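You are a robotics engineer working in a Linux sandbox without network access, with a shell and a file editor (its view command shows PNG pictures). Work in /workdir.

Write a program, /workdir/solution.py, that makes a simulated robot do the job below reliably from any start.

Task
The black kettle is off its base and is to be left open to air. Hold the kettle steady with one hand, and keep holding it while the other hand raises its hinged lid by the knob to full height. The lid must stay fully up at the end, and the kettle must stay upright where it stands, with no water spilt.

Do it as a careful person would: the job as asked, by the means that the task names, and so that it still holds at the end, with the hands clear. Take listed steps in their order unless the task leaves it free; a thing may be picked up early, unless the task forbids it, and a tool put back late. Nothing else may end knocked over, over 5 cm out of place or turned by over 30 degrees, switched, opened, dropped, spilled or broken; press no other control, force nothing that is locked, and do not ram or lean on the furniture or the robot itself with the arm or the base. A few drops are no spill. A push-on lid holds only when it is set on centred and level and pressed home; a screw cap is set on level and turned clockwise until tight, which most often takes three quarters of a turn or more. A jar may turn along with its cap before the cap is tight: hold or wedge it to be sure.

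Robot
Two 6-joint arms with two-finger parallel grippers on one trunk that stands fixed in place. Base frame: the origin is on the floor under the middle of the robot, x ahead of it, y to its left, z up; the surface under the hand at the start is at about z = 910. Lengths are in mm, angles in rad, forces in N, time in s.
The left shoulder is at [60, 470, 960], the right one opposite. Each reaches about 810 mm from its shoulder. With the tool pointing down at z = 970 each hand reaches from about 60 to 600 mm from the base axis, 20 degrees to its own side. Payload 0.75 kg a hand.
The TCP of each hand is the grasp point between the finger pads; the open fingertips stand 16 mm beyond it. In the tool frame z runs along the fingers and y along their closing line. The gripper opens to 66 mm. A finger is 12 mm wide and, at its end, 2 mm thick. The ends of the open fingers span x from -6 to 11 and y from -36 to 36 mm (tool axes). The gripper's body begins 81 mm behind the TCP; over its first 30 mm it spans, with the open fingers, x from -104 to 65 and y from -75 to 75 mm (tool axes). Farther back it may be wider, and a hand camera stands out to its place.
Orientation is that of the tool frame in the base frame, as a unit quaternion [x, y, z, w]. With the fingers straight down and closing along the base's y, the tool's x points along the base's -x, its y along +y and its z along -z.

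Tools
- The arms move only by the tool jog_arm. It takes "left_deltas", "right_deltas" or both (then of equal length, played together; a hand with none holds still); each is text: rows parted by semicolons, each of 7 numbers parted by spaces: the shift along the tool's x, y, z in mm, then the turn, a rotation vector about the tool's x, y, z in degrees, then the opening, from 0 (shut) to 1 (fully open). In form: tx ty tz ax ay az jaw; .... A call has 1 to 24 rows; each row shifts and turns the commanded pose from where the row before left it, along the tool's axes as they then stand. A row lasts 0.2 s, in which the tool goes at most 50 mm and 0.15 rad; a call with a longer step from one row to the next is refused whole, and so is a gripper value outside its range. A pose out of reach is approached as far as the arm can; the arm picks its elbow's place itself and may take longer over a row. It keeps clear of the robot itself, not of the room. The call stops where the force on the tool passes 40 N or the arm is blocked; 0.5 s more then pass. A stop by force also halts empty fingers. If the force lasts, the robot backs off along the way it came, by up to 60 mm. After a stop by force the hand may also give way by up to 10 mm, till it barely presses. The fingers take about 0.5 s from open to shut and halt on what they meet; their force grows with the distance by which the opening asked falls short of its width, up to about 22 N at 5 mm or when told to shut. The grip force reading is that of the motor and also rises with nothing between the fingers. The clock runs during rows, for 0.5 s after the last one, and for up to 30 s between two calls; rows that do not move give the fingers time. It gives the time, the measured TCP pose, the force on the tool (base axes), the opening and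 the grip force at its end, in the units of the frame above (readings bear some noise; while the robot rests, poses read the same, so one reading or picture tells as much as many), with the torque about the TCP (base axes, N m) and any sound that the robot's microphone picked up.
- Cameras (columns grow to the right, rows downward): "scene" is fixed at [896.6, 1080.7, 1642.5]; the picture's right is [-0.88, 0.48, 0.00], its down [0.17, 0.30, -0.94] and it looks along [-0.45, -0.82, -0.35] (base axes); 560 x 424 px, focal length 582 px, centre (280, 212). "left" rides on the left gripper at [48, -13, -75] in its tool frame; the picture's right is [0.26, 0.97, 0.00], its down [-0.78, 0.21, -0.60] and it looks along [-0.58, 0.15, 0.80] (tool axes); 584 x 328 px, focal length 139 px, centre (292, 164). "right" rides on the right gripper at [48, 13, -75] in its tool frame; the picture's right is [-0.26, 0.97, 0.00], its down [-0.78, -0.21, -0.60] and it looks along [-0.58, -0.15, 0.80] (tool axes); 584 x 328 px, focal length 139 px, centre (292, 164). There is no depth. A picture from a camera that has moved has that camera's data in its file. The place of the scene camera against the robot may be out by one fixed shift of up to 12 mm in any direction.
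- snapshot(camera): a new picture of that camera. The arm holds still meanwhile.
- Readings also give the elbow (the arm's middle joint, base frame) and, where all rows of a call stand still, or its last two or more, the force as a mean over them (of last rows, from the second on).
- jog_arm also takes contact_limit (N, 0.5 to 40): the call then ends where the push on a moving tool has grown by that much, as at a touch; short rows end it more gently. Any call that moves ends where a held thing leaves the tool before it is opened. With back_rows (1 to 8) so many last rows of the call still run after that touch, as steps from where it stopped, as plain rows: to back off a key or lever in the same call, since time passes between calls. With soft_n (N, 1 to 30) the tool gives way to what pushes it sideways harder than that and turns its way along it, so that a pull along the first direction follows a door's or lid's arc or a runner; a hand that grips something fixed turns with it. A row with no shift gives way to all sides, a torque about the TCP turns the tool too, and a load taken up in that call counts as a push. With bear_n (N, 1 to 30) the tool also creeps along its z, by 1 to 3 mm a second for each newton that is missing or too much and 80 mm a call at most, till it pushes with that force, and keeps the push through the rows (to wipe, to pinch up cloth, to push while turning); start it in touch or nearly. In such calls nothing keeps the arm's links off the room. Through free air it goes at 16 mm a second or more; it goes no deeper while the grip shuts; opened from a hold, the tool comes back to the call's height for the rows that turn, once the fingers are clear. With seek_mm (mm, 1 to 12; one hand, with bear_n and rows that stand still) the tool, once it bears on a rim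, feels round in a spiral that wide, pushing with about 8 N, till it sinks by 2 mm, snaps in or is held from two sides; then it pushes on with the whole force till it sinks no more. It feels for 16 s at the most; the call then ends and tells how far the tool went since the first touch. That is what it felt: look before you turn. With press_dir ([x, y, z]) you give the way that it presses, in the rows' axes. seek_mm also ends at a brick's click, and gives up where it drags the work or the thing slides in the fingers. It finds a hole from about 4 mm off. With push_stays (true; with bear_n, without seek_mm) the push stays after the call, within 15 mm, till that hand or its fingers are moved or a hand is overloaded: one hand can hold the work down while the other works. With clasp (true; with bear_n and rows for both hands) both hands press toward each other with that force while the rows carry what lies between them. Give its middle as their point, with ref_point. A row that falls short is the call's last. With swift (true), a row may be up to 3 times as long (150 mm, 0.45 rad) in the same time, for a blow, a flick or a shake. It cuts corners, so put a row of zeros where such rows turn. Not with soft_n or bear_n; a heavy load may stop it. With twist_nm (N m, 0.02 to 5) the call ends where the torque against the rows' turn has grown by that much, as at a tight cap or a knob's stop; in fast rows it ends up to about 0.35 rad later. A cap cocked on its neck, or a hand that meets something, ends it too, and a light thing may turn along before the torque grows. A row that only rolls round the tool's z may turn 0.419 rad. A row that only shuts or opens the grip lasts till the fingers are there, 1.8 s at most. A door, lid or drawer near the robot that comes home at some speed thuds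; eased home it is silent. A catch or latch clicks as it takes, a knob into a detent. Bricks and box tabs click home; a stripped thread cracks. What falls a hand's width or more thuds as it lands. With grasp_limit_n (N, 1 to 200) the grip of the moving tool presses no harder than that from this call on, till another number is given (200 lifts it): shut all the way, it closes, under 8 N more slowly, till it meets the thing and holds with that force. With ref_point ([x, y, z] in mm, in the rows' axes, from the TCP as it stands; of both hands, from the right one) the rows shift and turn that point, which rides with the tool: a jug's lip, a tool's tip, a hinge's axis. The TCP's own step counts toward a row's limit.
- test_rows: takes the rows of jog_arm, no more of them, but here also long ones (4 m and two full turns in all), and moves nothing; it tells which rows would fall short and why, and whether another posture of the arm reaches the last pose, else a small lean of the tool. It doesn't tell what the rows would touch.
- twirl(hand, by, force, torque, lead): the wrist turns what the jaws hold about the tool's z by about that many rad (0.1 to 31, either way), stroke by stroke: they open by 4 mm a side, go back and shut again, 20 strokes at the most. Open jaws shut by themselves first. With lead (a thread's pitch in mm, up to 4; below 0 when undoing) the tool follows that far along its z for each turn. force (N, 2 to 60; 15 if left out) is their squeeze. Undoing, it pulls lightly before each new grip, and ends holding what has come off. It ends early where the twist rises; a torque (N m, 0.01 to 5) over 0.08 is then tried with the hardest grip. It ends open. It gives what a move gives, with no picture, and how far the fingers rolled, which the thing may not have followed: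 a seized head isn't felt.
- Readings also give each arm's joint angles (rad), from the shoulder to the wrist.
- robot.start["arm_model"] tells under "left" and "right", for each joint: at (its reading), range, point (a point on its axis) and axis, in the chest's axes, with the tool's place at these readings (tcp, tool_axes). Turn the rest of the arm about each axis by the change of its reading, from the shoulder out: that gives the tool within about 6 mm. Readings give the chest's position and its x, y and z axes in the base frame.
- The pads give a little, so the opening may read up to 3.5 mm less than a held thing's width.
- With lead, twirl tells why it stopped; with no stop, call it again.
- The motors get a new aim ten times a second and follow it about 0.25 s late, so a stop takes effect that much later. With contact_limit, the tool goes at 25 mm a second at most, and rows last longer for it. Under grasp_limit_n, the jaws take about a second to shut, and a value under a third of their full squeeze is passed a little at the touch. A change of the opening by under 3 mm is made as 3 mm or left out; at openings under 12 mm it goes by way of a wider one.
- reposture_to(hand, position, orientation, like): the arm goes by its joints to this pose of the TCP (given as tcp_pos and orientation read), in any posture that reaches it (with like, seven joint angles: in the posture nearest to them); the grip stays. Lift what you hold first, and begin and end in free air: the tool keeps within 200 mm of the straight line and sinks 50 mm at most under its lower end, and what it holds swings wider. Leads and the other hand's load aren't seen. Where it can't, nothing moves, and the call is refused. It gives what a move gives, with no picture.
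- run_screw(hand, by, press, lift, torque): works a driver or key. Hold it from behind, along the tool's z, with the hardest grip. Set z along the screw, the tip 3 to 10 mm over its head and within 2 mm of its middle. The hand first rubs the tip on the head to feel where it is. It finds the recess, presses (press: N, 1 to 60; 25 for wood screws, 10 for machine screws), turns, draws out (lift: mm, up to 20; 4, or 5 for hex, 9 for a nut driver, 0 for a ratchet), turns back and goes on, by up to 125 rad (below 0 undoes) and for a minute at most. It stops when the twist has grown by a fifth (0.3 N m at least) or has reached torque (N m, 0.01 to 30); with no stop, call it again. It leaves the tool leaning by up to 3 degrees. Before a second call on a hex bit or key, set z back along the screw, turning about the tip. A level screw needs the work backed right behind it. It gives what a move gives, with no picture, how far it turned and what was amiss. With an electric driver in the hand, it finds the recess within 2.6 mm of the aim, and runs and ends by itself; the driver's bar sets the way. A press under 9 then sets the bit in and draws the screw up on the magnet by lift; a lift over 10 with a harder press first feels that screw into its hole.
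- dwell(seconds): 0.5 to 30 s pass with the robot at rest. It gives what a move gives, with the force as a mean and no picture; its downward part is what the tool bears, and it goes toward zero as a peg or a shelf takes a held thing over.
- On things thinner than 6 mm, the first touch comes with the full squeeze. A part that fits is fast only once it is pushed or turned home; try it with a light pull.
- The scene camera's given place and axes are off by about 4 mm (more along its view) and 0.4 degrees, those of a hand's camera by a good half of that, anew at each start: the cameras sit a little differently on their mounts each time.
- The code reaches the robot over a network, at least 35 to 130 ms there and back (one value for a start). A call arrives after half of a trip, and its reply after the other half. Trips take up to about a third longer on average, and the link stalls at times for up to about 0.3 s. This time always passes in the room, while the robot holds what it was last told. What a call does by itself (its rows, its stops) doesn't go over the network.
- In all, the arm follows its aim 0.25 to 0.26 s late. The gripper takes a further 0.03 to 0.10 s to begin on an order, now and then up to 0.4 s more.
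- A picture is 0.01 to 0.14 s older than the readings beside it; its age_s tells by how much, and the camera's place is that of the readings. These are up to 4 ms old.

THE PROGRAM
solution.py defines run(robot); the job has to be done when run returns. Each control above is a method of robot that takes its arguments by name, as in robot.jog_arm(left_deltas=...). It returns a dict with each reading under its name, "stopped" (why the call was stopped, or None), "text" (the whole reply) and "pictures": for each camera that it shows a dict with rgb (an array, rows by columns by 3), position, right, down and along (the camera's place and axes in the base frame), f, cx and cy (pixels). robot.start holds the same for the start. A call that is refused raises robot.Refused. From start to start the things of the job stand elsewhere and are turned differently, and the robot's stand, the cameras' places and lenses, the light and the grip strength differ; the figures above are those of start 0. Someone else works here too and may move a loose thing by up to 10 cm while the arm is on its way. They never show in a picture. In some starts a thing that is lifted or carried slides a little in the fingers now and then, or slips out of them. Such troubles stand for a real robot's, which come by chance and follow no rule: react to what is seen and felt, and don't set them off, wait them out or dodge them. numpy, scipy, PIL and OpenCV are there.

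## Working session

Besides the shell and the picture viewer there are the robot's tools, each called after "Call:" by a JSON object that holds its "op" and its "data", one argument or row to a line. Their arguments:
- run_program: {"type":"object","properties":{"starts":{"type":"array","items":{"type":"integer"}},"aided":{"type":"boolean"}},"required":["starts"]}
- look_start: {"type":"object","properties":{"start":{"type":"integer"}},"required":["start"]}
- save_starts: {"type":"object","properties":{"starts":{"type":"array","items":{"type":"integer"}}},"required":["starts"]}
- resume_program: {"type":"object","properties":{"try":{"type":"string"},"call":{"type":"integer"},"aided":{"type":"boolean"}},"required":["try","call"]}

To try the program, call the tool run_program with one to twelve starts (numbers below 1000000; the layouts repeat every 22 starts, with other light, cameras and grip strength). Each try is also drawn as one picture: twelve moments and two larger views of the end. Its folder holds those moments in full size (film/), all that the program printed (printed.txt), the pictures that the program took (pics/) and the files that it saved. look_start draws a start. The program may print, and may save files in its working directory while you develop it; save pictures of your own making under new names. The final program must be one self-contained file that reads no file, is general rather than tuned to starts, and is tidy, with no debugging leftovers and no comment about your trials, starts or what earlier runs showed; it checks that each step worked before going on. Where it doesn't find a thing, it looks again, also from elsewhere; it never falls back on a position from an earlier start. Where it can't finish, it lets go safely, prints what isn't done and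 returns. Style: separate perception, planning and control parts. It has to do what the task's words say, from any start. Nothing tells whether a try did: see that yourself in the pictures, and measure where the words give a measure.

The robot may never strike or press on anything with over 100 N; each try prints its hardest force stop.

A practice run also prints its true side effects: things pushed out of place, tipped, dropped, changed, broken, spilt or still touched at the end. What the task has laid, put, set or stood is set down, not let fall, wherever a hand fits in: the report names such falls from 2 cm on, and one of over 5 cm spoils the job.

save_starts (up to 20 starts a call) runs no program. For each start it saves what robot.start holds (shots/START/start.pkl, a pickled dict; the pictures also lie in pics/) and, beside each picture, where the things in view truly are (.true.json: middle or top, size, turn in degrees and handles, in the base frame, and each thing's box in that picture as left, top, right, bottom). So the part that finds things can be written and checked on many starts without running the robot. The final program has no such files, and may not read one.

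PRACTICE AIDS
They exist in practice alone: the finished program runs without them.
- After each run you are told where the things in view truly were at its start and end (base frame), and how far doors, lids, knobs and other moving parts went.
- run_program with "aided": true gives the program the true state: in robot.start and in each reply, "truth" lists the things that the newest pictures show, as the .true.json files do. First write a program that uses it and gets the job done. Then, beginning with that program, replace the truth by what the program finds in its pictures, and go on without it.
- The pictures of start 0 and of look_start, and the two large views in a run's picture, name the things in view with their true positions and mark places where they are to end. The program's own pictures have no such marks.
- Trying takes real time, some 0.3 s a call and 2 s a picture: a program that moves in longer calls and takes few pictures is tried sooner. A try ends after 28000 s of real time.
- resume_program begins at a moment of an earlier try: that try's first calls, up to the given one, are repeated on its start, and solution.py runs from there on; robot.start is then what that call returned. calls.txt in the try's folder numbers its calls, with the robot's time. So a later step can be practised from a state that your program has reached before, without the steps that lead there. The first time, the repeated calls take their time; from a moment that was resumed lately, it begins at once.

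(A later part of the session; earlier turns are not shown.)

View /workdir/dev/m.png

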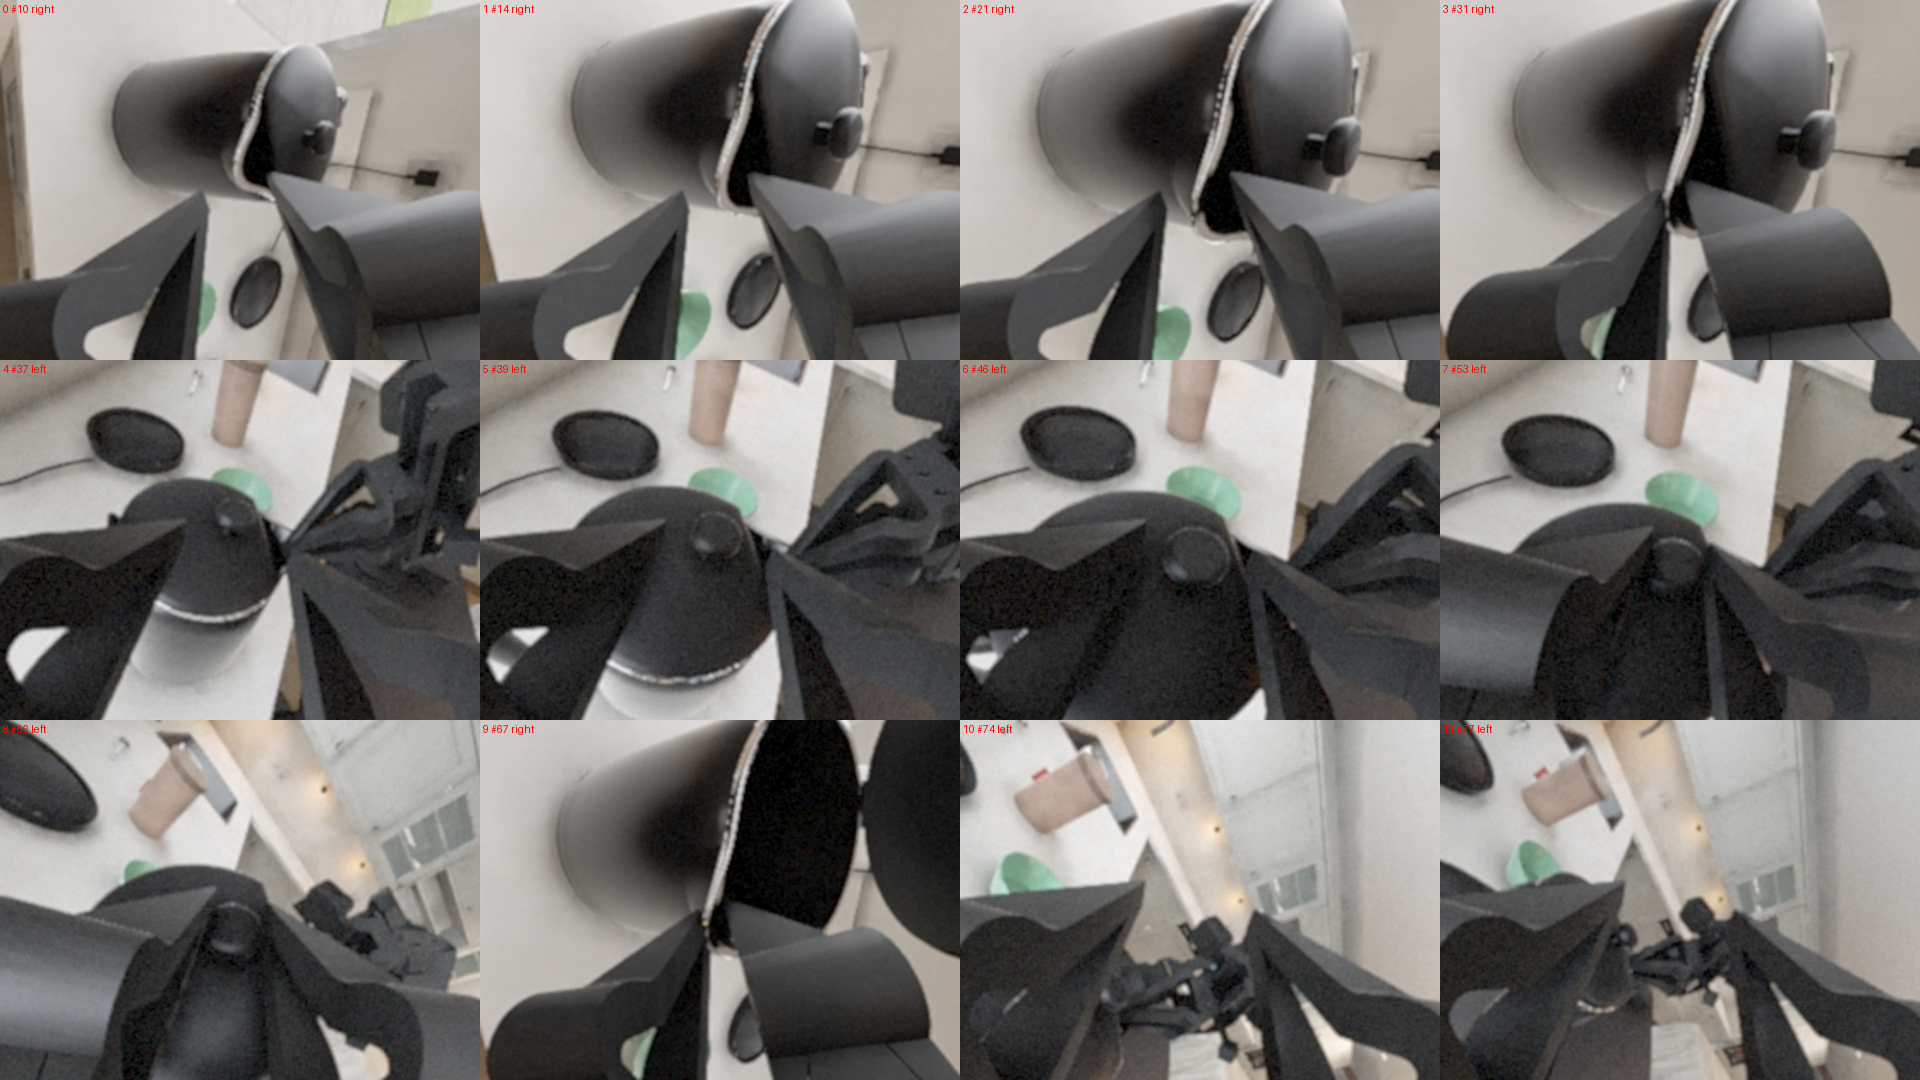

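```bash
cd /workdir; ls; ls dev src runs; wc -l src/* dev/*.py; cat src/a_geom.py
```

```text
dev
pics
runs
shots
solution.py
src
start0
dev:
__pycache__
calib.py
exp1.py
exp2.py
exp3.py
hook.py
kin.py
lib.py
list.py
m.png
mk.sh
mont.py
pics.py
shape.pkl
sheet0.png
sheet1.png
t1.py
t2.py
t3.py
t4.py
t5.py
trk.py
vis0.py
zoom.png
zoom.py

runs:
002_start1
004_start10
005_start9
006_start9
007_start13
008_start19

src:
a_geom.py
b_see.py
c_plan.py
d_ctl.py
  140 src/a_geom.py
  201 src/b_see.py
  168 src/c_plan.py
   87 src/d_ctl.py
   40 dev/calib.py
   35 dev/exp1.py
   32 dev/exp2.py
   43 dev/exp3.py
   20 dev/hook.py
   49 dev/kin.py
   16 dev/lib.py
   20 dev/list.py
   12 dev/mont.py
    8 dev/pics.py
   20 dev/t1.py
   15 dev/t2.py
   26 dev/t3.py
   11 dev/t4.py
   16 dev/t5.py
   12 dev/trk.py
  159 dev/vis0.py
   13 dev/zoom.py
 1143 total
"""Hold the kettle with one hand and raise its lid by the knob with the other.

Lengths are in mm and angles in rad; poses are 4 x 4 matrices. The kettle's own
frame has its origin under the middle of the body, x toward the handle and z up.
"""
from dataclasses import dataclass
from itertools import product

import cv2
import numpy as np
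from scipy.spatial.transform import Rotation

SIDES = ("left", "right")
COUNTER_Z = 910.0
JAW_MAX = 66.0


class Failed(Exception):
    """A step did not work."""


# ----------------------------------------------------------------------------
# Geometry
# ----------------------------------------------------------------------------

def unit(v):
    return v / np.maximum(np.linalg.norm(v, axis=-1, keepdims=True), 1e-9)


def turn(axis, angle):
    """Poses turned about a coordinate axis (0, 1 or 2); angle may be an array."""
    angle = np.asarray(angle, float)
    i, j = (axis + 1) % 3, (axis + 2) % 3
    pose = np.tile(np.eye(4), angle.shape + (1, 1))
    pose[..., i, i] = pose[..., j, j] = np.cos(angle)
    pose[..., j, i] = np.sin(angle)
    pose[..., i, j] = -np.sin(angle)
    return pose


def shift(x=0.0, y=0.0, z=0.0):
    offset = np.stack(np.broadcast_arrays(x, y, z), -1)
    pose = np.tile(np.eye(4), offset.shape[:-1] + (1, 1))
    pose[..., :3, 3] = offset
    return pose


def carry(pose, points):
    """Points (..., n, 3) given in the frame of a pose, in the outer frame."""
    return points @ np.swapaxes(pose[..., :3, :3], -1, -2) + pose[..., None, :3, 3]


def nudged(pose, step, about):
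    """A pose turned by step[:3] about a point and then shifted by step[3:]."""
    change = shift(*(about + step[3:]))
    change[:3, :3] = Rotation.from_rotvec(step[:3]).as_matrix()
    return change @ shift(*-about) @ pose


def difference(to, start, point=(0.0, 0.0, 0.0)):
    """Rotation vector between two poses, and the shift of a point riding on them."""
    spin = Rotation.from_matrix(to[:3, :3] @ start[:3, :3].T).as_rotvec()
    return np.r_[spin, ((to - start) @ np.r_[point, 1.0])[:3]]


def pointing(azimuth, pitch, roll=0.0):
    """Tool orientation: fingers along the azimuth and pitched down; at roll 0 the camera is below."""
    return turn(2, azimuth) @ turn(1, pitch) @ turn(0, roll) @ turn(1, np.pi / 2)


def upright(pose):
    """The kettle pose that stands level on the counter and is nearest to a fitted one."""
    middle = carry(pose, MIDDLE[None])[0]
    return shift(middle[0], middle[1], COUNTER_Z) @ turn(2, np.arctan2(pose[1, 0], pose[0, 0]))


# ----------------------------------------------------------------------------
# Shapes of the kettle and of the hand
# ----------------------------------------------------------------------------

MIDDLE = np.array([0.0, 0.0, 160.0])
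FOOT_R, BODY_R, BODY_TAPER = 77.4, 79.7, 0.1047
RIM_R, RIM_Z, SPOUT_LENGTH, SPOUT_SPAN = 58.9, 194.4, 17.8, 0.66
LID_R, LID_Z, LID_DOME, LID_CUT = 58.6, 198.0, 11.0, -38.0
HINGE = np.array([58.0, 0.0, 199.0])
LID_OPEN = np.radians(82)
KNOB = np.array([-16.2, 0.0, 222.0])
KNOB_RADII = np.array([11.8, 11.8, 5.3])
BAR_X, BAR_SLANT, BAR_R, BAR_HALF_WIDTH = 124.0, 0.043, 10.0, 11.6
HANDLE_TOP, HANDLE_BOTTOM, HANDLE_BEND = 179.0, 41.8, 29.0

# Cross-sections of a finger: z, the range of x, and the range of y beyond its pad.
FINGER = np.array([(16, -6, 7, 0, 3), (2, -9, 11, 0, 8), (-14, -13, 15, 1, 14), (-30, -18, 19, 2, 20),
                   (-44, -22, 25, 3, 25), (-56, -25, 25, 4, 26), (-70, -26, 18, 4, 26)], float)
# Spheres (x, y, z, radius) round the rail, the cameras and the wrist.
PALM = np.array([(x, y, -96, 19) for x in (-12, 12) for y in (-58, -35, -12, 12, 35, 58)]
                + [(-78, 0, -113, 36), (-45, 0, -120, 22), (48, 8, -80, 19), (48, -8, -80, 19),
                   (0, 0, -130, 36), (0, 0, -165, 36), (0, 0, -200, 38)], float)


def finger_corners(opening):
    """Corners of the fingers' sections in the tool frame: (finger, section, corner, 3)."""
    return np.array([[[(x, side * (opening / 2 + y), z) for x in (x0, x1) for y in (y0, y1)]
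                      for z, x0, x1, y0, y1 in FINGER] for side in (1, -1)])


def lid_pose(angle):
    """Carries the shut lid to this opening angle, in the kettle's frame."""
    return shift(*HINGE) @ turn(1, angle) @ shift(*-HINGE)


def bar_x(z):
    return BAR_X + BAR_SLANT * (113 - z)


def rim_radius(bearing):
    """Radius of the rim, spout included, at a bearing from the handle (0 to 2 pi)."""
    return RIM_R + SPOUT_LENGTH * np.cos(np.clip((bearing - np.pi) / SPOUT_SPAN, -1, 1) * np.pi / 2) ** 4


def kettle_distance(points, lid=0.0):
    """Rough signed distance from points (..., n, 3) in the kettle's frame to its surface."""
    def extruded(a, b):
        return np.hypot(np.maximum(a, 0), np.maximum(b, 0)) + np.minimum(np.maximum(a, b), 0)

    x, y, z = np.moveaxis(points, -1, 0)
    flare = (rim_radius(np.arctan2(y, x) % (2 * np.pi)) - RIM_R) * np.clip((z - 165) / 30, 0, 1)
    body = extruded(np.hypot(x, y) - (BODY_R - BODY_TAPER * z + flare), abs(z - 98) - 97.5)
    loop = extruded(x - bar_x(z) + HANDLE_BEND, abs(z - (HANDLE_TOP + HANDLE_BOTTOM) / 2)
                    - (HANDLE_TOP - HANDLE_BOTTOM) / 2 + HANDLE_BEND) - HANDLE_BEND
    handle = extruded(np.hypot(loop, y) - BAR_R, 50 - x)
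    on_lid = carry(lid_pose(-np.asarray(lid)), points)
    x, y, z = np.moveaxis(on_lid, -1, 0)
    r = np.hypot(x, y)
    dome = LID_Z + LID_DOME * np.sqrt(np.clip(1 - (r / LID_R) ** 2, 0, 1))
    cover = extruded(np.maximum(r - LID_R, LID_CUT - x), np.maximum(z - dome, RIM_Z + 1 - z))
    knob = extruded(np.hypot(x - KNOB[0], y) - 6.5, abs(z - KNOB[2])) - KNOB_RADII[2]
    return np.minimum(np.minimum(body, handle), np.minimum(cover, knob))
```

```bash
cd /workdir; cat src/b_see.py src/c_plan.py
```

```text
# ----------------------------------------------------------------------------
# Perception
# ----------------------------------------------------------------------------

BODY, HANDLE, RIM, LID, GRIP = range(5)


class View:
    """A picture with its camera, and a mask of the pixels that the robot does not cover."""

    def __init__(self, picture):
        self.eye = np.array(picture["position"], float)
        self.axes = np.array([picture["right"], picture["down"], picture["along"]], float)
        self.focal = picture["f"]
        self.centre = np.array([picture["cx"], picture["cy"]]) - 0.5
        grey = np.asarray(picture["rgb"], np.float32).mean(2) / 255
        self.tone = cv2.GaussianBlur(np.sqrt(grey + 0.01), (0, 0), 0.7)
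        self.free = np.ones(grey.shape, np.float32)

    def project(self, points):
        local = (points - self.eye) @ self.axes.T
        return self.centre + self.focal * local[..., :2] / np.maximum(local[..., 2:], 1.0)

    def sample(self, image, pixels):
        grid = pixels.astype(np.float32).reshape(-1, pixels.shape[-2], 2)
        return cv2.remap(image, grid, None, cv2.INTER_LINEAR).reshape(pixels.shape[:-1])

    def cover(self, points, margin):
        """Masks the hull of these points, widened by a margin in pixels."""
        hull = cv2.convexHull(np.clip(self.project(points), -4000, 4000).round().astype(np.int32))
        cv2.fillConvexPoly(self.free, hull, 0.0)
        cv2.polylines(self.free, [hull], True, 0.0, 2 * margin + 1)

    def cover_fingers(self, tool, opening, margin):
        for finger in finger_corners(opening):
            for near, far in zip(finger, finger[1:]):
                self.cover(carry(tool, np.vstack([near, far])), margin)


def circle(count):
    angle = np.arange(count) * 2 * np.pi / count
    return np.stack([np.cos(angle), np.sin(angle), np.zeros(count)], -1)


def ring_outline(eye, centres, first, radii, slope=0.0):
    """Outline points and normals of a shape made of rings, each spanned by first and the y axis."""
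    second = np.array([0.0, 1.0, 0.0])
    axis = np.cross(first, second)
    a, b, height = (((eye - centres) * v).sum(-1) for v in (first, second, axis))
    cosine = (radii - slope * height) / np.hypot(a, b)
    angle = (np.arctan2(b, a) + [[1], [-1]] * np.arccos(np.clip(cosine, -1, 1)))[..., None]
    radial = np.cos(angle) * first + np.sin(angle) * second
    seen = abs(cosine) < 1
    return ((centres + radii[:, None] * radial)[:, seen].reshape(-1, 3),
            unit(radial + slope * axis)[:, seen].reshape(-1, 3))


def ellipsoid_outline(eye, centre, radii, count):
    toward = (eye - centre) / radii
    distance = np.linalg.norm(toward)
    first = unit(np.cross(toward, [0.01, 0.02, 1.0]))
    frame = np.array([first, np.cross(unit(toward), first), unit(toward)])
    sphere = toward / distance ** 2 + np.sqrt(max(1 - distance ** -2, 0)) * circle(count) @ frame
    return centre + sphere * radii, unit(sphere / radii)


def edge_outline(eye, points, tangents, outward):
    normals = unit(np.cross(tangents, points - eye))
    return points, normals * np.sign((normals * outward).sum(-1, keepdims=True))


def handle_rings():
    """Centres of the handle's cross-sections, and the outward direction at each."""
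    top, bottom, inner = HANDLE_TOP - HANDLE_BEND, HANDLE_BOTTOM + HANDLE_BEND, -HANDLE_BEND
    quarter = np.linspace(0, np.pi / 2, 6)
    rows = ([(x, top, 0) for x in np.linspace(inner - 26, inner - 6, 4)] + [(inner, top, a) for a in quarter]
            + [(inner, z, np.pi / 2) for z in np.linspace(top - 7, bottom + 7, 10)]
            + [(inner, bottom, a + np.pi / 2) for a in quarter] + [(inner - x, bottom, np.pi) for x in (7, 14)])
    x, z, angle = np.array(rows).T
    outward = np.stack([np.sin(angle), 0 * x, np.cos(angle)], -1)
    centres = np.stack([x, 0 * x, z], -1) + HANDLE_BEND * outward
    centres[:, 0] += bar_x(centres[:, 2])
    return centres, outward


def outline(eye, lid=0.0):
    """The kettle's edges that show from a point in its frame: points, outward normals and parts."""
    up = np.array([0.0, 0.0, 1.0])
    heights = np.linspace(18, 186, 20)
    pieces = [(BODY, *ring_outline(eye, heights[:, None] * up, np.array([1.0, 0, 0]),
                                   BODY_R - BODY_TAPER * heights, BODY_TAPER))]
    radial = circle(48)
    radial = radial[(radial @ eye) > FOOT_R]
    pieces.append((BODY, *edge_outline(eye, FOOT_R * radial + up, np.cross(up, radial), radial - up)))

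    centres, outward = handle_rings()
    widen = np.array([1, BAR_HALF_WIDTH / BAR_R, 1])
    points, normals = ring_outline(eye / widen, centres, outward, np.full(len(centres), BAR_R))
    pieces.append((HANDLE, points * widen, unit(normals / widen)))

    rim = circle(72) * rim_radius(np.arange(72) * 2 * np.pi / 72)[:, None] + RIM_Z * up
    tangents = np.roll(rim, -1, 0) - np.roll(rim, 1, 0)
    outward = unit(np.cross(tangents, up))
    facing = (unit(eye - rim) * outward).sum(-1) > 0.2
    pieces.append((RIM, *edge_outline(eye, rim[facing], tangents[facing], outward[facing])))

    raised = lid_pose(lid)
    lid_eye = carry(lid_pose(-lid), eye[None])[0]
    points, normals = ellipsoid_outline(lid_eye, LID_Z * up, np.array([LID_R, LID_R, LID_DOME]), 56)
    real = (points[:, 0] > LID_CUT) & (points[:, 2] > LID_Z - 2.5)
    across = np.linspace(-0.9, 0.9, 11) * np.sqrt(LID_R ** 2 - LID_CUT ** 2)
    crest = LID_Z + LID_DOME * np.sqrt(1 - (across ** 2 + LID_CUT ** 2) / LID_R ** 2)
    cut = np.stack([np.full(11, LID_CUT), across, crest if lid_eye[2] > RIM_Z else np.full(11, RIM_Z + 2)], -1)
    for part, (points, normals) in ((LID, (points[real], normals[real])),
                                    (LID, edge_outline(lid_eye, cut, np.gradient(cut, axis=0), [-1, 0, 0])),
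                                    (GRIP, ellipsoid_outline(lid_eye, KNOB, KNOB_RADII, 16))):
        pieces.append((part, carry(raised, points), normals @ raised[:3, :3].T))

    parts = np.concatenate([np.full(len(piece[1]), piece[0]) for piece in pieces])
    points, normals = (np.vstack([piece[i] for piece in pieces]) for i in (1, 2))
    rays = unit(eye - points)[:, None] * (3 + np.arange(17)[:, None] ** 1.9)
    hidden = kettle_distance(points[:, None] + rays, lid).min(1) < -1.5
    backed = kettle_distance((points + 2 * normals)[:, None] - rays, lid).min(1) < 0
    shown = ~hidden & (~backed | (parts == RIM) | (parts == GRIP))
    return points[shown], normals[shown], parts[shown]


@dataclass
class Edges:
    """The kettle's outline laid over a picture, with the picture's edge strength across each point."""
    points: np.ndarray
    parts: np.ndarray
    pixels: np.ndarray
    normals: np.ndarray
    offsets: np.ndarray
    strength: np.ndarray
    usable: np.ndarray


def trace(view, kettle, lid, reach):
    """Dark-to-light steps (bright lines for the rim) within some pixels of the expected outline."""
    points, normals, parts = outline(carry(np.linalg.inv(kettle), view.eye[None])[0], lid)
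    pixels = view.project(carry(kettle, points))
    normals = unit(view.project(carry(kettle, points + 0.5 * normals)) - pixels)
    offsets = np.arange(-reach - 3, reach + 3.1, 0.5)
    line = pixels[:, None] + normals[:, None] * offsets[:, None]
    along = normals[:, None, ::-1] * [1, -1]
    tone = sum(view.sample(view.tone, line + k * along) for k in (-1, 0, 1)) / 3
    free = view.sample(view.free, line) > 0.99
    step = tone[:, 8:-4] - tone[:, 4:-8]
    strength = np.maximum(step, -0.3 * step)
    strength[parts == GRIP] = 1.5 * abs(step[parts == GRIP])
    inner, outer = tone[:, :-12], tone[:, 12:]
    ridge = tone[:, 6:-6] - 0.5 * np.maximum(inner, outer) - 0.25 * (inner + outer)
    strength[parts == RIM] = np.maximum(ridge[parts == RIM], 0)
    strength *= free[:, 3:-9] & free[:, 9:-3]
    usable = free[:, abs(offsets) <= 2].all(1)
    return Edges(points, parts, pixels, normals, offsets[6:-6], strength, usable)


def nearest_peaks(edges, reach):
    """Offset and weight of the best edge across each outline point."""
    before, peak, after = edges.strength[:, :-2], edges.strength[:, 1:-1], edges.strength[:, 2:]
    offsets = edges.offsets[1:-1] + 0.25 * (before - after) / np.minimum(before - 2 * peak + after, -1e-6)
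    peak = peak * ((peak >= before) & (peak > after) & (before > 0) & (after > 0) & (peak > 0.025))
    best = np.argmax(peak * np.exp(-0.5 * (edges.offsets[1:-1] / (0.8 * reach)) ** 2), 1)
    rows = np.arange(len(best))
    weights = np.clip(peak[rows, best] / 0.12, 0, 1)
    return np.where(weights > 0, offsets[rows, best], 0), weights


def doubt(kettle, pivot, tilt, offset, slide=0.0, yaw=0.0):
    """Information matrix of a kettle pose as one camera sees it.

    The camera may be tilted about a pivot and offset; the kettle may have slid and turned.
    """
    lever = np.vstack([np.eye(3), np.cross(np.eye(3), carry(kettle, MIDDLE[None])[0] - pivot).T])
    own = np.square([0, 0, np.radians(yaw), np.hypot(offset, slide), np.hypot(offset, slide), offset])
    return np.linalg.inv(lever @ lever.T * np.radians(tilt) ** 2 + np.diag(own))


def align(view, start, expected, information, lid=0.0, reaches=(10, 7, 5, 3, 3, 2)):
    """Moves a kettle pose till its outline lies on the picture's edges, held back toward the expected one."""
    pose = start
    for reach in reaches:
        edges = trace(view, pose, lid, reach)
        offsets, weights = nearest_peaks(edges, reach)
        goal = edges.pixels + edges.normals * offsets[:, None]
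        spread = max(0.4 * reach, 0.7)
        for _ in range(3):
            middle = carry(pose, MIDDLE[None])[0]
            trials = np.array([pose] + [nudged(pose, step, middle) for step in 1e-4 * np.eye(6)])
            misses = ((view.project(carry(trials, edges.points)) - goal) * edges.normals).sum(-1)
            slopes = (misses[1:] - misses[0]) / 1e-4
            weighted = slopes * 0.5 * weights / (1 + (misses[0] / spread) ** 2) ** 2 / min(spread, 2) ** 2
            pull = information @ difference(pose, expected, MIDDLE)
            pose = nudged(pose, -np.linalg.solve(weighted @ slopes.T + information,
                                                 weighted @ misses[0] + pull), middle)
    return pose


# ----------------------------------------------------------------------------
# Planning
# ----------------------------------------------------------------------------

class Arm:
    """Kinematics of one arm, in the postures with the elbow up and the wrist bent forward."""
    JOINTS = [0, 1, 3, 4, 5, 6]

    def __init__(self, start, side):
        model = start["arm_model"][side]
        points = np.array(model["point"])
        self.side = side
        self.shoulder = points[1] + start["chest position"]
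        upper = points[3] - points[1]
        self.upper = np.linalg.norm(upper)
        self.fore = np.linalg.norm(points[5] - points[3])
        self.hand = np.linalg.norm(model["tcp"] - points[5])
        self.kink = np.arctan2(upper[0], upper[2]) - model["at"][1]
        mirror = np.sign(model["axis"][0][2])
        self.signs = np.array([mirror, 1, 1, mirror, 1, mirror])
        self.low, self.high = np.array(model["range"])[self.JOINTS].T

    def links(self, q):
        """Elbow point, wrist point and tool pose at joint angles (..., 6)."""
        q = np.moveaxis(np.asarray(q), -1, 0)
        waist = turn(2, q[0])
        elbow = self.shoulder + self.upper * (waist @ turn(1, q[1] + self.kink))[..., :3, 2]
        forearm = waist @ turn(1, q[1] + q[2] - np.pi / 2)
        wrist = elbow + self.fore * forearm[..., :3, 0]
        tool = forearm @ turn(0, q[3]) @ turn(1, q[4]) @ turn(0, q[5]) @ turn(1, np.pi / 2)
        tool[..., :3, 3] = wrist + self.hand * tool[..., :3, 2]
        return elbow, wrist, tool

    def solve(self, tool):
        """Joint angles for tool poses, and the reach that is left over."""
        x, y, z = np.moveaxis(tool[..., :3, 3] - self.hand * tool[..., :3, 2] - self.shoulder, -1, 0)
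        span = np.sqrt(x * x + y * y + z * z)
        cosine = (span ** 2 - self.upper ** 2 - self.fore ** 2) / (2 * self.upper * self.fore)
        bend = np.arccos(np.clip(cosine, -1, 1))
        lean = np.arctan2(np.hypot(x, y), z) - np.arctan2(self.fore * np.sin(bend),
                                                          self.upper + self.fore * np.cos(bend))
        waist = np.arctan2(y, x)
        rest = turn(1, np.pi / 2 - lean - bend) @ turn(2, -waist) @ tool @ turn(1, -np.pi / 2)
        q = [waist, lean - self.kink, bend + self.kink, np.arctan2(rest[..., 1, 0], -rest[..., 2, 0]),
             np.arccos(np.clip(rest[..., 0, 0], -1, 1)), np.arctan2(rest[..., 0, 1], rest[..., 0, 2])]
        return np.stack(q, -1), self.upper + self.fore - span

    def strain(self, tool):
        """Joint angles along tool paths (..., n, 4, 4) and how awkward each path is (inf: impossible)."""
        q, spare = self.solve(tool)
        spare = spare.min(-1)
        room = np.minimum(q - self.low, self.high - q).min((-1, -2))
        bent = q[..., 4].min(-1)
        jump = abs(np.diff(q, axis=-2)).max((-1, -2), initial=0)
        cost = (3 * shortfall(spare, 45) + 2 * shortfall(room, 0.45) + 3 * shortfall(bent, 0.7))
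        return q, np.where((spare > 6) & (room > 0.08) & (bent > 0.2) & (jump < 0.9), cost, np.inf)

    def spheres(self, q, opening):
        """Centres (..., n, 3) and radii (n) of spheres round the fingers, the hand and the links."""
        elbow, wrist, tool = self.links(q)
        corners = finger_corners(opening).reshape(-1, 3)
        along = np.linspace(0, 1, 7)[1:, None]
        centres = [carry(tool, np.vstack([corners, PALM[:, :3]])),
                   wrist[..., None, :] + along * (elbow - wrist)[..., None, :],
                   elbow[..., None, :] + along[:3] * (self.shoulder - elbow)[..., None, :]]
        return np.concatenate(centres, -2), np.r_[np.zeros(len(corners)), PALM[:, 3], np.full(9, 33.0)]


def shortfall(value, wanted):
    return np.maximum(1 - value / wanted, 0) ** 2


def clearances(arm, q, opening, kettle, lid=0.0):
    """Gaps (..., sphere) of an arm to the kettle, and the least gap (...) to what may stand round it."""
    centres, radii = arm.spheres(q, opening)
    local = carry(np.linalg.inv(kettle), centres)
    distance = np.hypot(local[..., 0], local[..., 1])
    over_counter = np.clip((centres[..., 0] - 300) / 100, 0, 1)
    clutter = over_counter * np.interp(distance, [300, 370], [55, 175])
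    return kettle_distance(local, lid) - radii, (local[..., 2] - radii - clutter).min(-1)


def gap_between(first, second):
    """Least gap between two sets of spheres."""
    (a, ra), (b, rb) = first, second
    squared = (a * a).sum(-1)[..., :, None] + (b * b).sum(-1)[..., None, :] - 2 * a @ np.swapaxes(b, -1, -2)
    return (np.sqrt(np.maximum(squared, 0)) - ra[:, None] - rb).min((-1, -2))


@dataclass
class Grip:
    """A way for one hand to take a part; the pose is in the frame of the kettle with its lid shut."""
    part: str
    side: str
    pose: np.ndarray
    opening: float
    cost: float
    path: np.ndarray

    def at(self, back=0.0, lid=0.0):
        return lid_pose(lid) @ self.pose @ shift(z=-np.asarray(back))


STANDOFF = 70.0
PAD = 7.0
FINGER_POINTS = 2 * 4 * len(FINGER)


def handle_poses():
    for z, bearing, pitch, roll in product((118, 138), range(-100, 101, 10), (10, 22, 35, 48), (0, 180)):
        pose = shift(bar_x(z), 0, z) @ pointing(*np.radians([bearing + 180, pitch, roll])) @ shift(z=-2)
        yield pose, 0.6 * (bearing / 100) ** 2 + 0.3 * (pitch / 48) ** 2


def spout_poses():
    for pitch, slant, roll in product((36, 44, 52), range(-30, 31, 10), (90, -90)):
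        pose = (shift(-71, 0, 186) @ pointing(0, np.radians(pitch), np.radians(roll))
                @ turn(1, np.radians(slant)) @ shift(z=-10))
        yield pose, 2.5 + (slant / 30) ** 2 + ((52 - pitch) / 20) ** 2


def knob_poses():
    for bearing, pitch, roll in product(range(0, 360, 6), (18, 25, 32, 40, 50), (0, 180)):
        pose = shift(*KNOB) @ pointing(*np.radians([bearing + 180, pitch, roll])) @ shift(z=-PAD)
        yield pose, 0.5 * ((pitch - 28) / 15) ** 2


def grips(arm, kettle, part, keep=25):
    """The best ways for an arm to come to a part of the kettle, work it and leave it."""
    candidates, opening, touch = {"handle": (handle_poses, 50.0, 6.0), "spout": (spout_poses, 28.0, -30.0),
                                  "knob": (knob_poses, 44.0, 1.0)}[part]
    poses, costs = map(np.array, zip(*candidates()))
    backs = np.array([STANDOFF, 45, 25, 12, 0])
    lids = np.zeros(len(backs))
    if part == "knob":
        lids = np.r_[lids, np.linspace(0, LID_OPEN, 9)[1:], [LID_OPEN] * 3]
        backs = np.r_[backs, np.zeros(8), 20, 45, STANDOFF]
    q, strain = arm.strain(kettle @ lid_pose(lids) @ poses[:, None] @ shift(z=-backs))
    possible = np.isfinite(strain)
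    poses, q, costs = poses[possible], q[possible], (costs + strain)[possible]
    gaps, around = clearances(arm, q, opening, kettle, lids)
    fingers, rest = gaps[..., :FINGER_POINTS].min((1, 2)), gaps[..., FINGER_POINTS:].min((1, 2))
    around = around.min(1)
    costs += 2 * shortfall(rest, 30) + shortfall(around, 25) + shortfall(fingers - touch, 5)
    costs[(fingers < touch) | (rest < 9) | (around < 0)] = np.inf
    return [Grip(part, arm.side, poses[i], opening, costs[i], q[i])
            for i in np.argsort(costs)[:keep] if np.isfinite(costs[i])]


def plan_job(arms, kettle):
    """The best pair of a hold (on the handle, else on the spout) and a grip on the knob."""
    best, least = None, np.inf
    for holder, lifter in (SIDES, SIDES[::-1]):
        holds = grips(arms[holder], kettle, "handle") + grips(arms[holder], kettle, "spout")
        lifts = grips(arms[lifter], kettle, "knob")
        for hold, lift in sorted(product(holds, lifts), key=lambda pair: pair[0].cost + pair[1].cost):
            if hold.cost + lift.cost >= least:
                break
            gap = gap_between(arms[holder].spheres(hold.path[-1], hold.opening),
                              arms[lifter].spheres(lift.path, lift.opening)).min()
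            cost = hold.cost + lift.cost + 4 * shortfall(gap, 60)
            if gap > 20 and cost < least:
                best, least = (hold, lift), cost
    if best is None:
        raise Failed("no pair of grips reaches the kettle where it stands")
    return best
```

```bash
cd /workdir; cat src/d_ctl.py dev/hook.py dev/exp3.py dev/mk.sh dev/lib.py dev/trk.py
```

```text
# ----------------------------------------------------------------------------
# Control
# ----------------------------------------------------------------------------

class Rig:
    """The robot with its latest readings."""

    def __init__(self, robot):
        self.robot = robot
        self.readings = robot.start
        self.hands = {side: Hand(self, side) for side in SIDES}
        self.arms = {side: hand.arm for side, hand in self.hands.items()}

    def look(self, camera):
        view = View(self.robot.snapshot(camera=camera)["pictures"][camera])
        if camera in SIDES:
            view.cover_fingers(self.hands[camera].pose, self.hands[camera].width, 2)
        return view


class Hand:
    """One arm, moved by absolute poses. It keeps track of the commanded pose, which the soft arm trails."""

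    def __init__(self, rig, side):
        self.rig, self.side = rig, side
        self.arm = Arm(rig.readings, side)
        self.command = self.pose
        self.jaw = JAW_MAX

    def read(self, name):
        return self.rig.readings[f"{self.side}_{name}"]

    @property
    def pose(self):
        pose = shift(*self.read("tcp_pos"))
        pose[:3, :3] = Rotation.from_quat(self.read("orientation")).as_matrix()
        return pose

    @property
    def joints(self):
        return np.array(self.read("joint angles"))[Arm.JOINTS] * self.arm.signs

    @property
    def width(self):
        return self.read("gripper_width")

    def follow(self, poses, pace=30.0, **options):
        """Commands these poses in turn, at most pace mm a row; False if the robot stopped on the way."""
        rows, last = [], self.command
        for pose in poses:
            change = difference(pose, last)
            count = int(max(np.linalg.norm(change[3:]) / pace, np.linalg.norm(change[:3]) / 0.12)) + 1
            for _ in range(count):
                to = nudged(last, change / count, last[:3, 3])
                step = difference(np.linalg.inv(last) @ to, np.eye(4))
                numbers = [*step[3:], *np.degrees(step[:3]), self.jaw / JAW_MAX]
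                rows.append(" ".join(f"{number:.4f}" for number in numbers))
                last = to
        for first in range(0, len(rows), 24):
            deltas = {f"{self.side}_deltas": ";".join(rows[first:first + 24])}
            self.rig.readings = self.rig.robot.jog_arm(**deltas, **options)
            if self.rig.readings["stopped"]:
                self.command = self.pose
                return False
        self.command = last
        return True

    def move(self, target, pace=10.0, **options):
        """Goes straight to a pose, allowing for the present lag behind the command."""
        return self.follow([nudged(target, difference(self.command, self.pose), target[:3, 3])], pace, **options)

    def settle(self, target, tolerance=1.2, tries=6):
        """Corrects the command till the tool rests at a pose; returns the distance that is left."""
        for _ in range(tries):
            if np.linalg.norm(difference(target, self.pose)[3:]) < tolerance or not self.move(target):
                break
        return np.linalg.norm(difference(target, self.pose)[3:])

    def set_jaw(self, opening, **options):
        self.jaw = opening
        self.follow([self.command], **options)

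    def travel(self, route):
        """Follows a path of joint angles."""
        return self.follow(self.arm.links(route)[2])


import pickle,sys,os
sys.path.insert(0,'/workdir/dev')
from kin import kettle_truth
np.set_printoptions(precision=1,suppress=True,linewidth=200)
class Rec:
    def __init__(s,robot): s._r=robot; s.start=robot.start; s.Refused=robot.Refused; s.log=[('start',{},robot.start)]
    def __getattr__(s,n):
        def f(**k):
            r=getattr(s._r,n)(**k); s.log.append((n,k,r))
            if r.get('stopped'): print('   STOPPED',n,r['stopped'])
            return r
        return f
    def save(s): pickle.dump(s.log,open('log.pkl','wb'))
def truth_of(r):
    t=r['truth']; return t if isinstance(t,list) else t['things']
def true_pose(r):
    c,yaw=kettle_truth(truth_of(r)); return shift(*c)@turn(2,yaw)
def desc(g):
    z=g.pose[:3,2]
    return f"{g.side} {g.part} b={np.degrees(np.arctan2(-z[1],-z[0])):.0f} p={np.degrees(np.arcsin(-z[2])):.0f} cam={'up' if g.pose[2,0]>0 else 'dn'} c={g.cost:.1f}"
def run(robot):
    robot=Rec(robot)
    try: go(robot)
    finally: robot.save()
def go(robot):
    rig=Rig(robot); K=true_pose(robot.start)
    hold,lift=plan_job(rig.arms,K); print(desc(hold),'|',desc(lift))
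    def tr():
        r=robot.snapshot(camera='scene'); T=truth_of(r)
        l=[x for x in T if x['name']=='kettle lid']; k=[x for x in T if x['name']=='kettle']
        return (l[0]['now'] if l else None, (k[0]['centre'],k[0]['yaw'],k[0]['tilt']) if k else None)
    def take(g):
        h=rig.hands[g.side]
        up=shift(z=70)@K@g.at(110); q1,sp=h.arm.solve(up)
        if sp<5: up=shift(z=30)@K@g.at(90); q1,sp=h.arm.solve(up)
        t=np.linspace(0,1,16)[1:,None]
        h.travel(np.vstack([h.joints+t*(q1-h.joints),q1+t[2::3]*(g.path[0]-q1)]))
        print(g.part,'arrive',difference(h.pose,K@g.at(STANDOFF))[3:],h.joints-g.path[0])
        h.set_jaw(g.opening)
        E=K
        for back in (STANDOFF,25,0):
            left=h.settle(E@g.at(back),2 if back else 1.0)
            v=rig.look(g.side)
            E2=align(v,E,E,doubt(E,h.pose[:3,3],3.5 if back==STANDOFF else 1.2,4 if back==STANDOFF else 2),reaches=(20,20,14,10,7,5,3,3,2) if back==STANDOFF else (7,5,3,2))
            d=difference(E2,E,g.pose[:3,3]); print(back,'left',round(left,1),'update',np.degrees(d[:3]),d[3:],'lag',difference(h.command,h.pose)[3:],h.read('wrist_force')); E=E2
        h.settle(E@g.at(0),1.0)
        p=h.pose; h.set_jaw(0); h.follow([h.command]*2)
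        print('closed',h.width,h.read('finger_force'),difference(h.pose,p)[3:],h.read('wrist_force'),tr()); rig.look(g.side)
        return h,E
    hh,Eh=take(hold)
    lh,El=take(lift)
    grip=np.linalg.inv(El)@lh.pose; lag=difference(lh.command,lh.pose)
    for a in (4,8,12,20,30,40,50,60,70,78,82,86,90):
        T=El@lid_pose(np.radians(a))@grip
        ok=lh.follow([nudged(T,lag,T[:3,3])],5)
        p=carry(np.linalg.inv(El)@lh.pose@np.linalg.inv(grip),KNOB[None])[0]-HINGE
        print(a,'ang',round(np.degrees(np.arctan2(p[2],-p[0])-np.arctan2(23,74.2)),1),'r',round(np.hypot(p[0],p[2]),1),'v',round(p[1],1),'w',lh.width,'F',np.array(lh.read('wrist_force'))@K[:3,:3],'hold',np.array(hh.read('wrist_force'))@K[:3,:3],hh.width,tr())
        if a in(40,82): rig.look('left'); rig.look('right')
        if not ok: break
    lh.set_jaw(lift.opening); print('open',tr()); rig.look(lift.side)
    lh.move(lh.pose@shift(z=-70)); print('back',tr()); rig.look(lift.side); rig.look(hold.side)
    robot.dwell(seconds=5); print('dwell',tr())
    hh.set_jaw(hold.opening); hh.move(hh.pose@shift(z=-70)); print('end',tr()); rig.look(hold.side)
#!/bin/bash
cd /workdir; cat src/a_geom.py src/b_see.py src/c_plan.py src/d_ctl.py dev/hook.py $1 > solution.py
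import sys,pickle,json,time,glob
sys.path.insert(0,'/workdir/dev')
exec(''.join(open(f'/workdir/src/{n}.py').read() for n in('a_geom','b_see','c_plan','d_ctl')))
from kin import kettle_truth
from PIL import Image, ImageDraw
np.set_printoptions(precision=1,suppress=True,linewidth=220)
def rpose(r,s):
    P=shift(*r[s+'_tcp_pos']); P[:3,:3]=Rotation.from_quat(r[s+'_orientation']).as_matrix(); return P
def getlog(n): return pickle.load(open(glob.glob(f'/workdir/runs/{int(n):03d}_*/log.pkl')[0],'rb'))
def truthK(s):
    c,yaw=kettle_truth(json.load(open(f'/workdir/shots/{s%22}/pics/000_scene.true.json'))['things']); return shift(*c)@turn(2,yaw)
def sheet(ims,fn='/workdir/dev/m.png',cols=4):
    w,h=ims[0].size; W=Image.new('RGB',(w*cols,h*((len(ims)+cols-1)//cols)))
    for k,i in enumerate(ims): W.paste(i,((k%cols)*w,(k//cols)*h))
    W.save(fn)
def bright(rgb,g=0.6): return Image.fromarray((255*(rgb/255.)**g).astype(np.uint8))
exec(open('/workdir/dev/lib.py').read())
log=getlog(sys.argv[1]); side=sys.argv[2]; a,b=int(sys.argv[3]),int(sys.argv[4])
cmd=rpose(log[0][2],side); arm=Arm(log[0][2],side); prev=cmd
for i,(n,k,r) in enumerate(log):
    if n=='jog_arm' and side+'_deltas' in k:
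        c0=cmd
        for row in k[side+'_deltas'].split(';'):
            v=np.array(row.split(),float); D=shift(*v[:3]); D[:3,:3]=Rotation.from_rotvec(np.radians(v[3:6])).as_matrix(); cmd=cmd@D
        P=rpose(r,side)
        if a<=i<=b: print(i,r['time'],len(k[side+'_deltas'].split(';')),'dcmd',difference(cmd,c0)[3:],'dmeas',difference(P,prev)[3:],'lag',difference(cmd,P)[3:],'qlag',1000*(arm.solve(cmd)[0]-arm.solve(P)[0]).round(3),'F',r[side+'_wrist_force'])
        prev=P
        if r['stopped']: cmd=P
```

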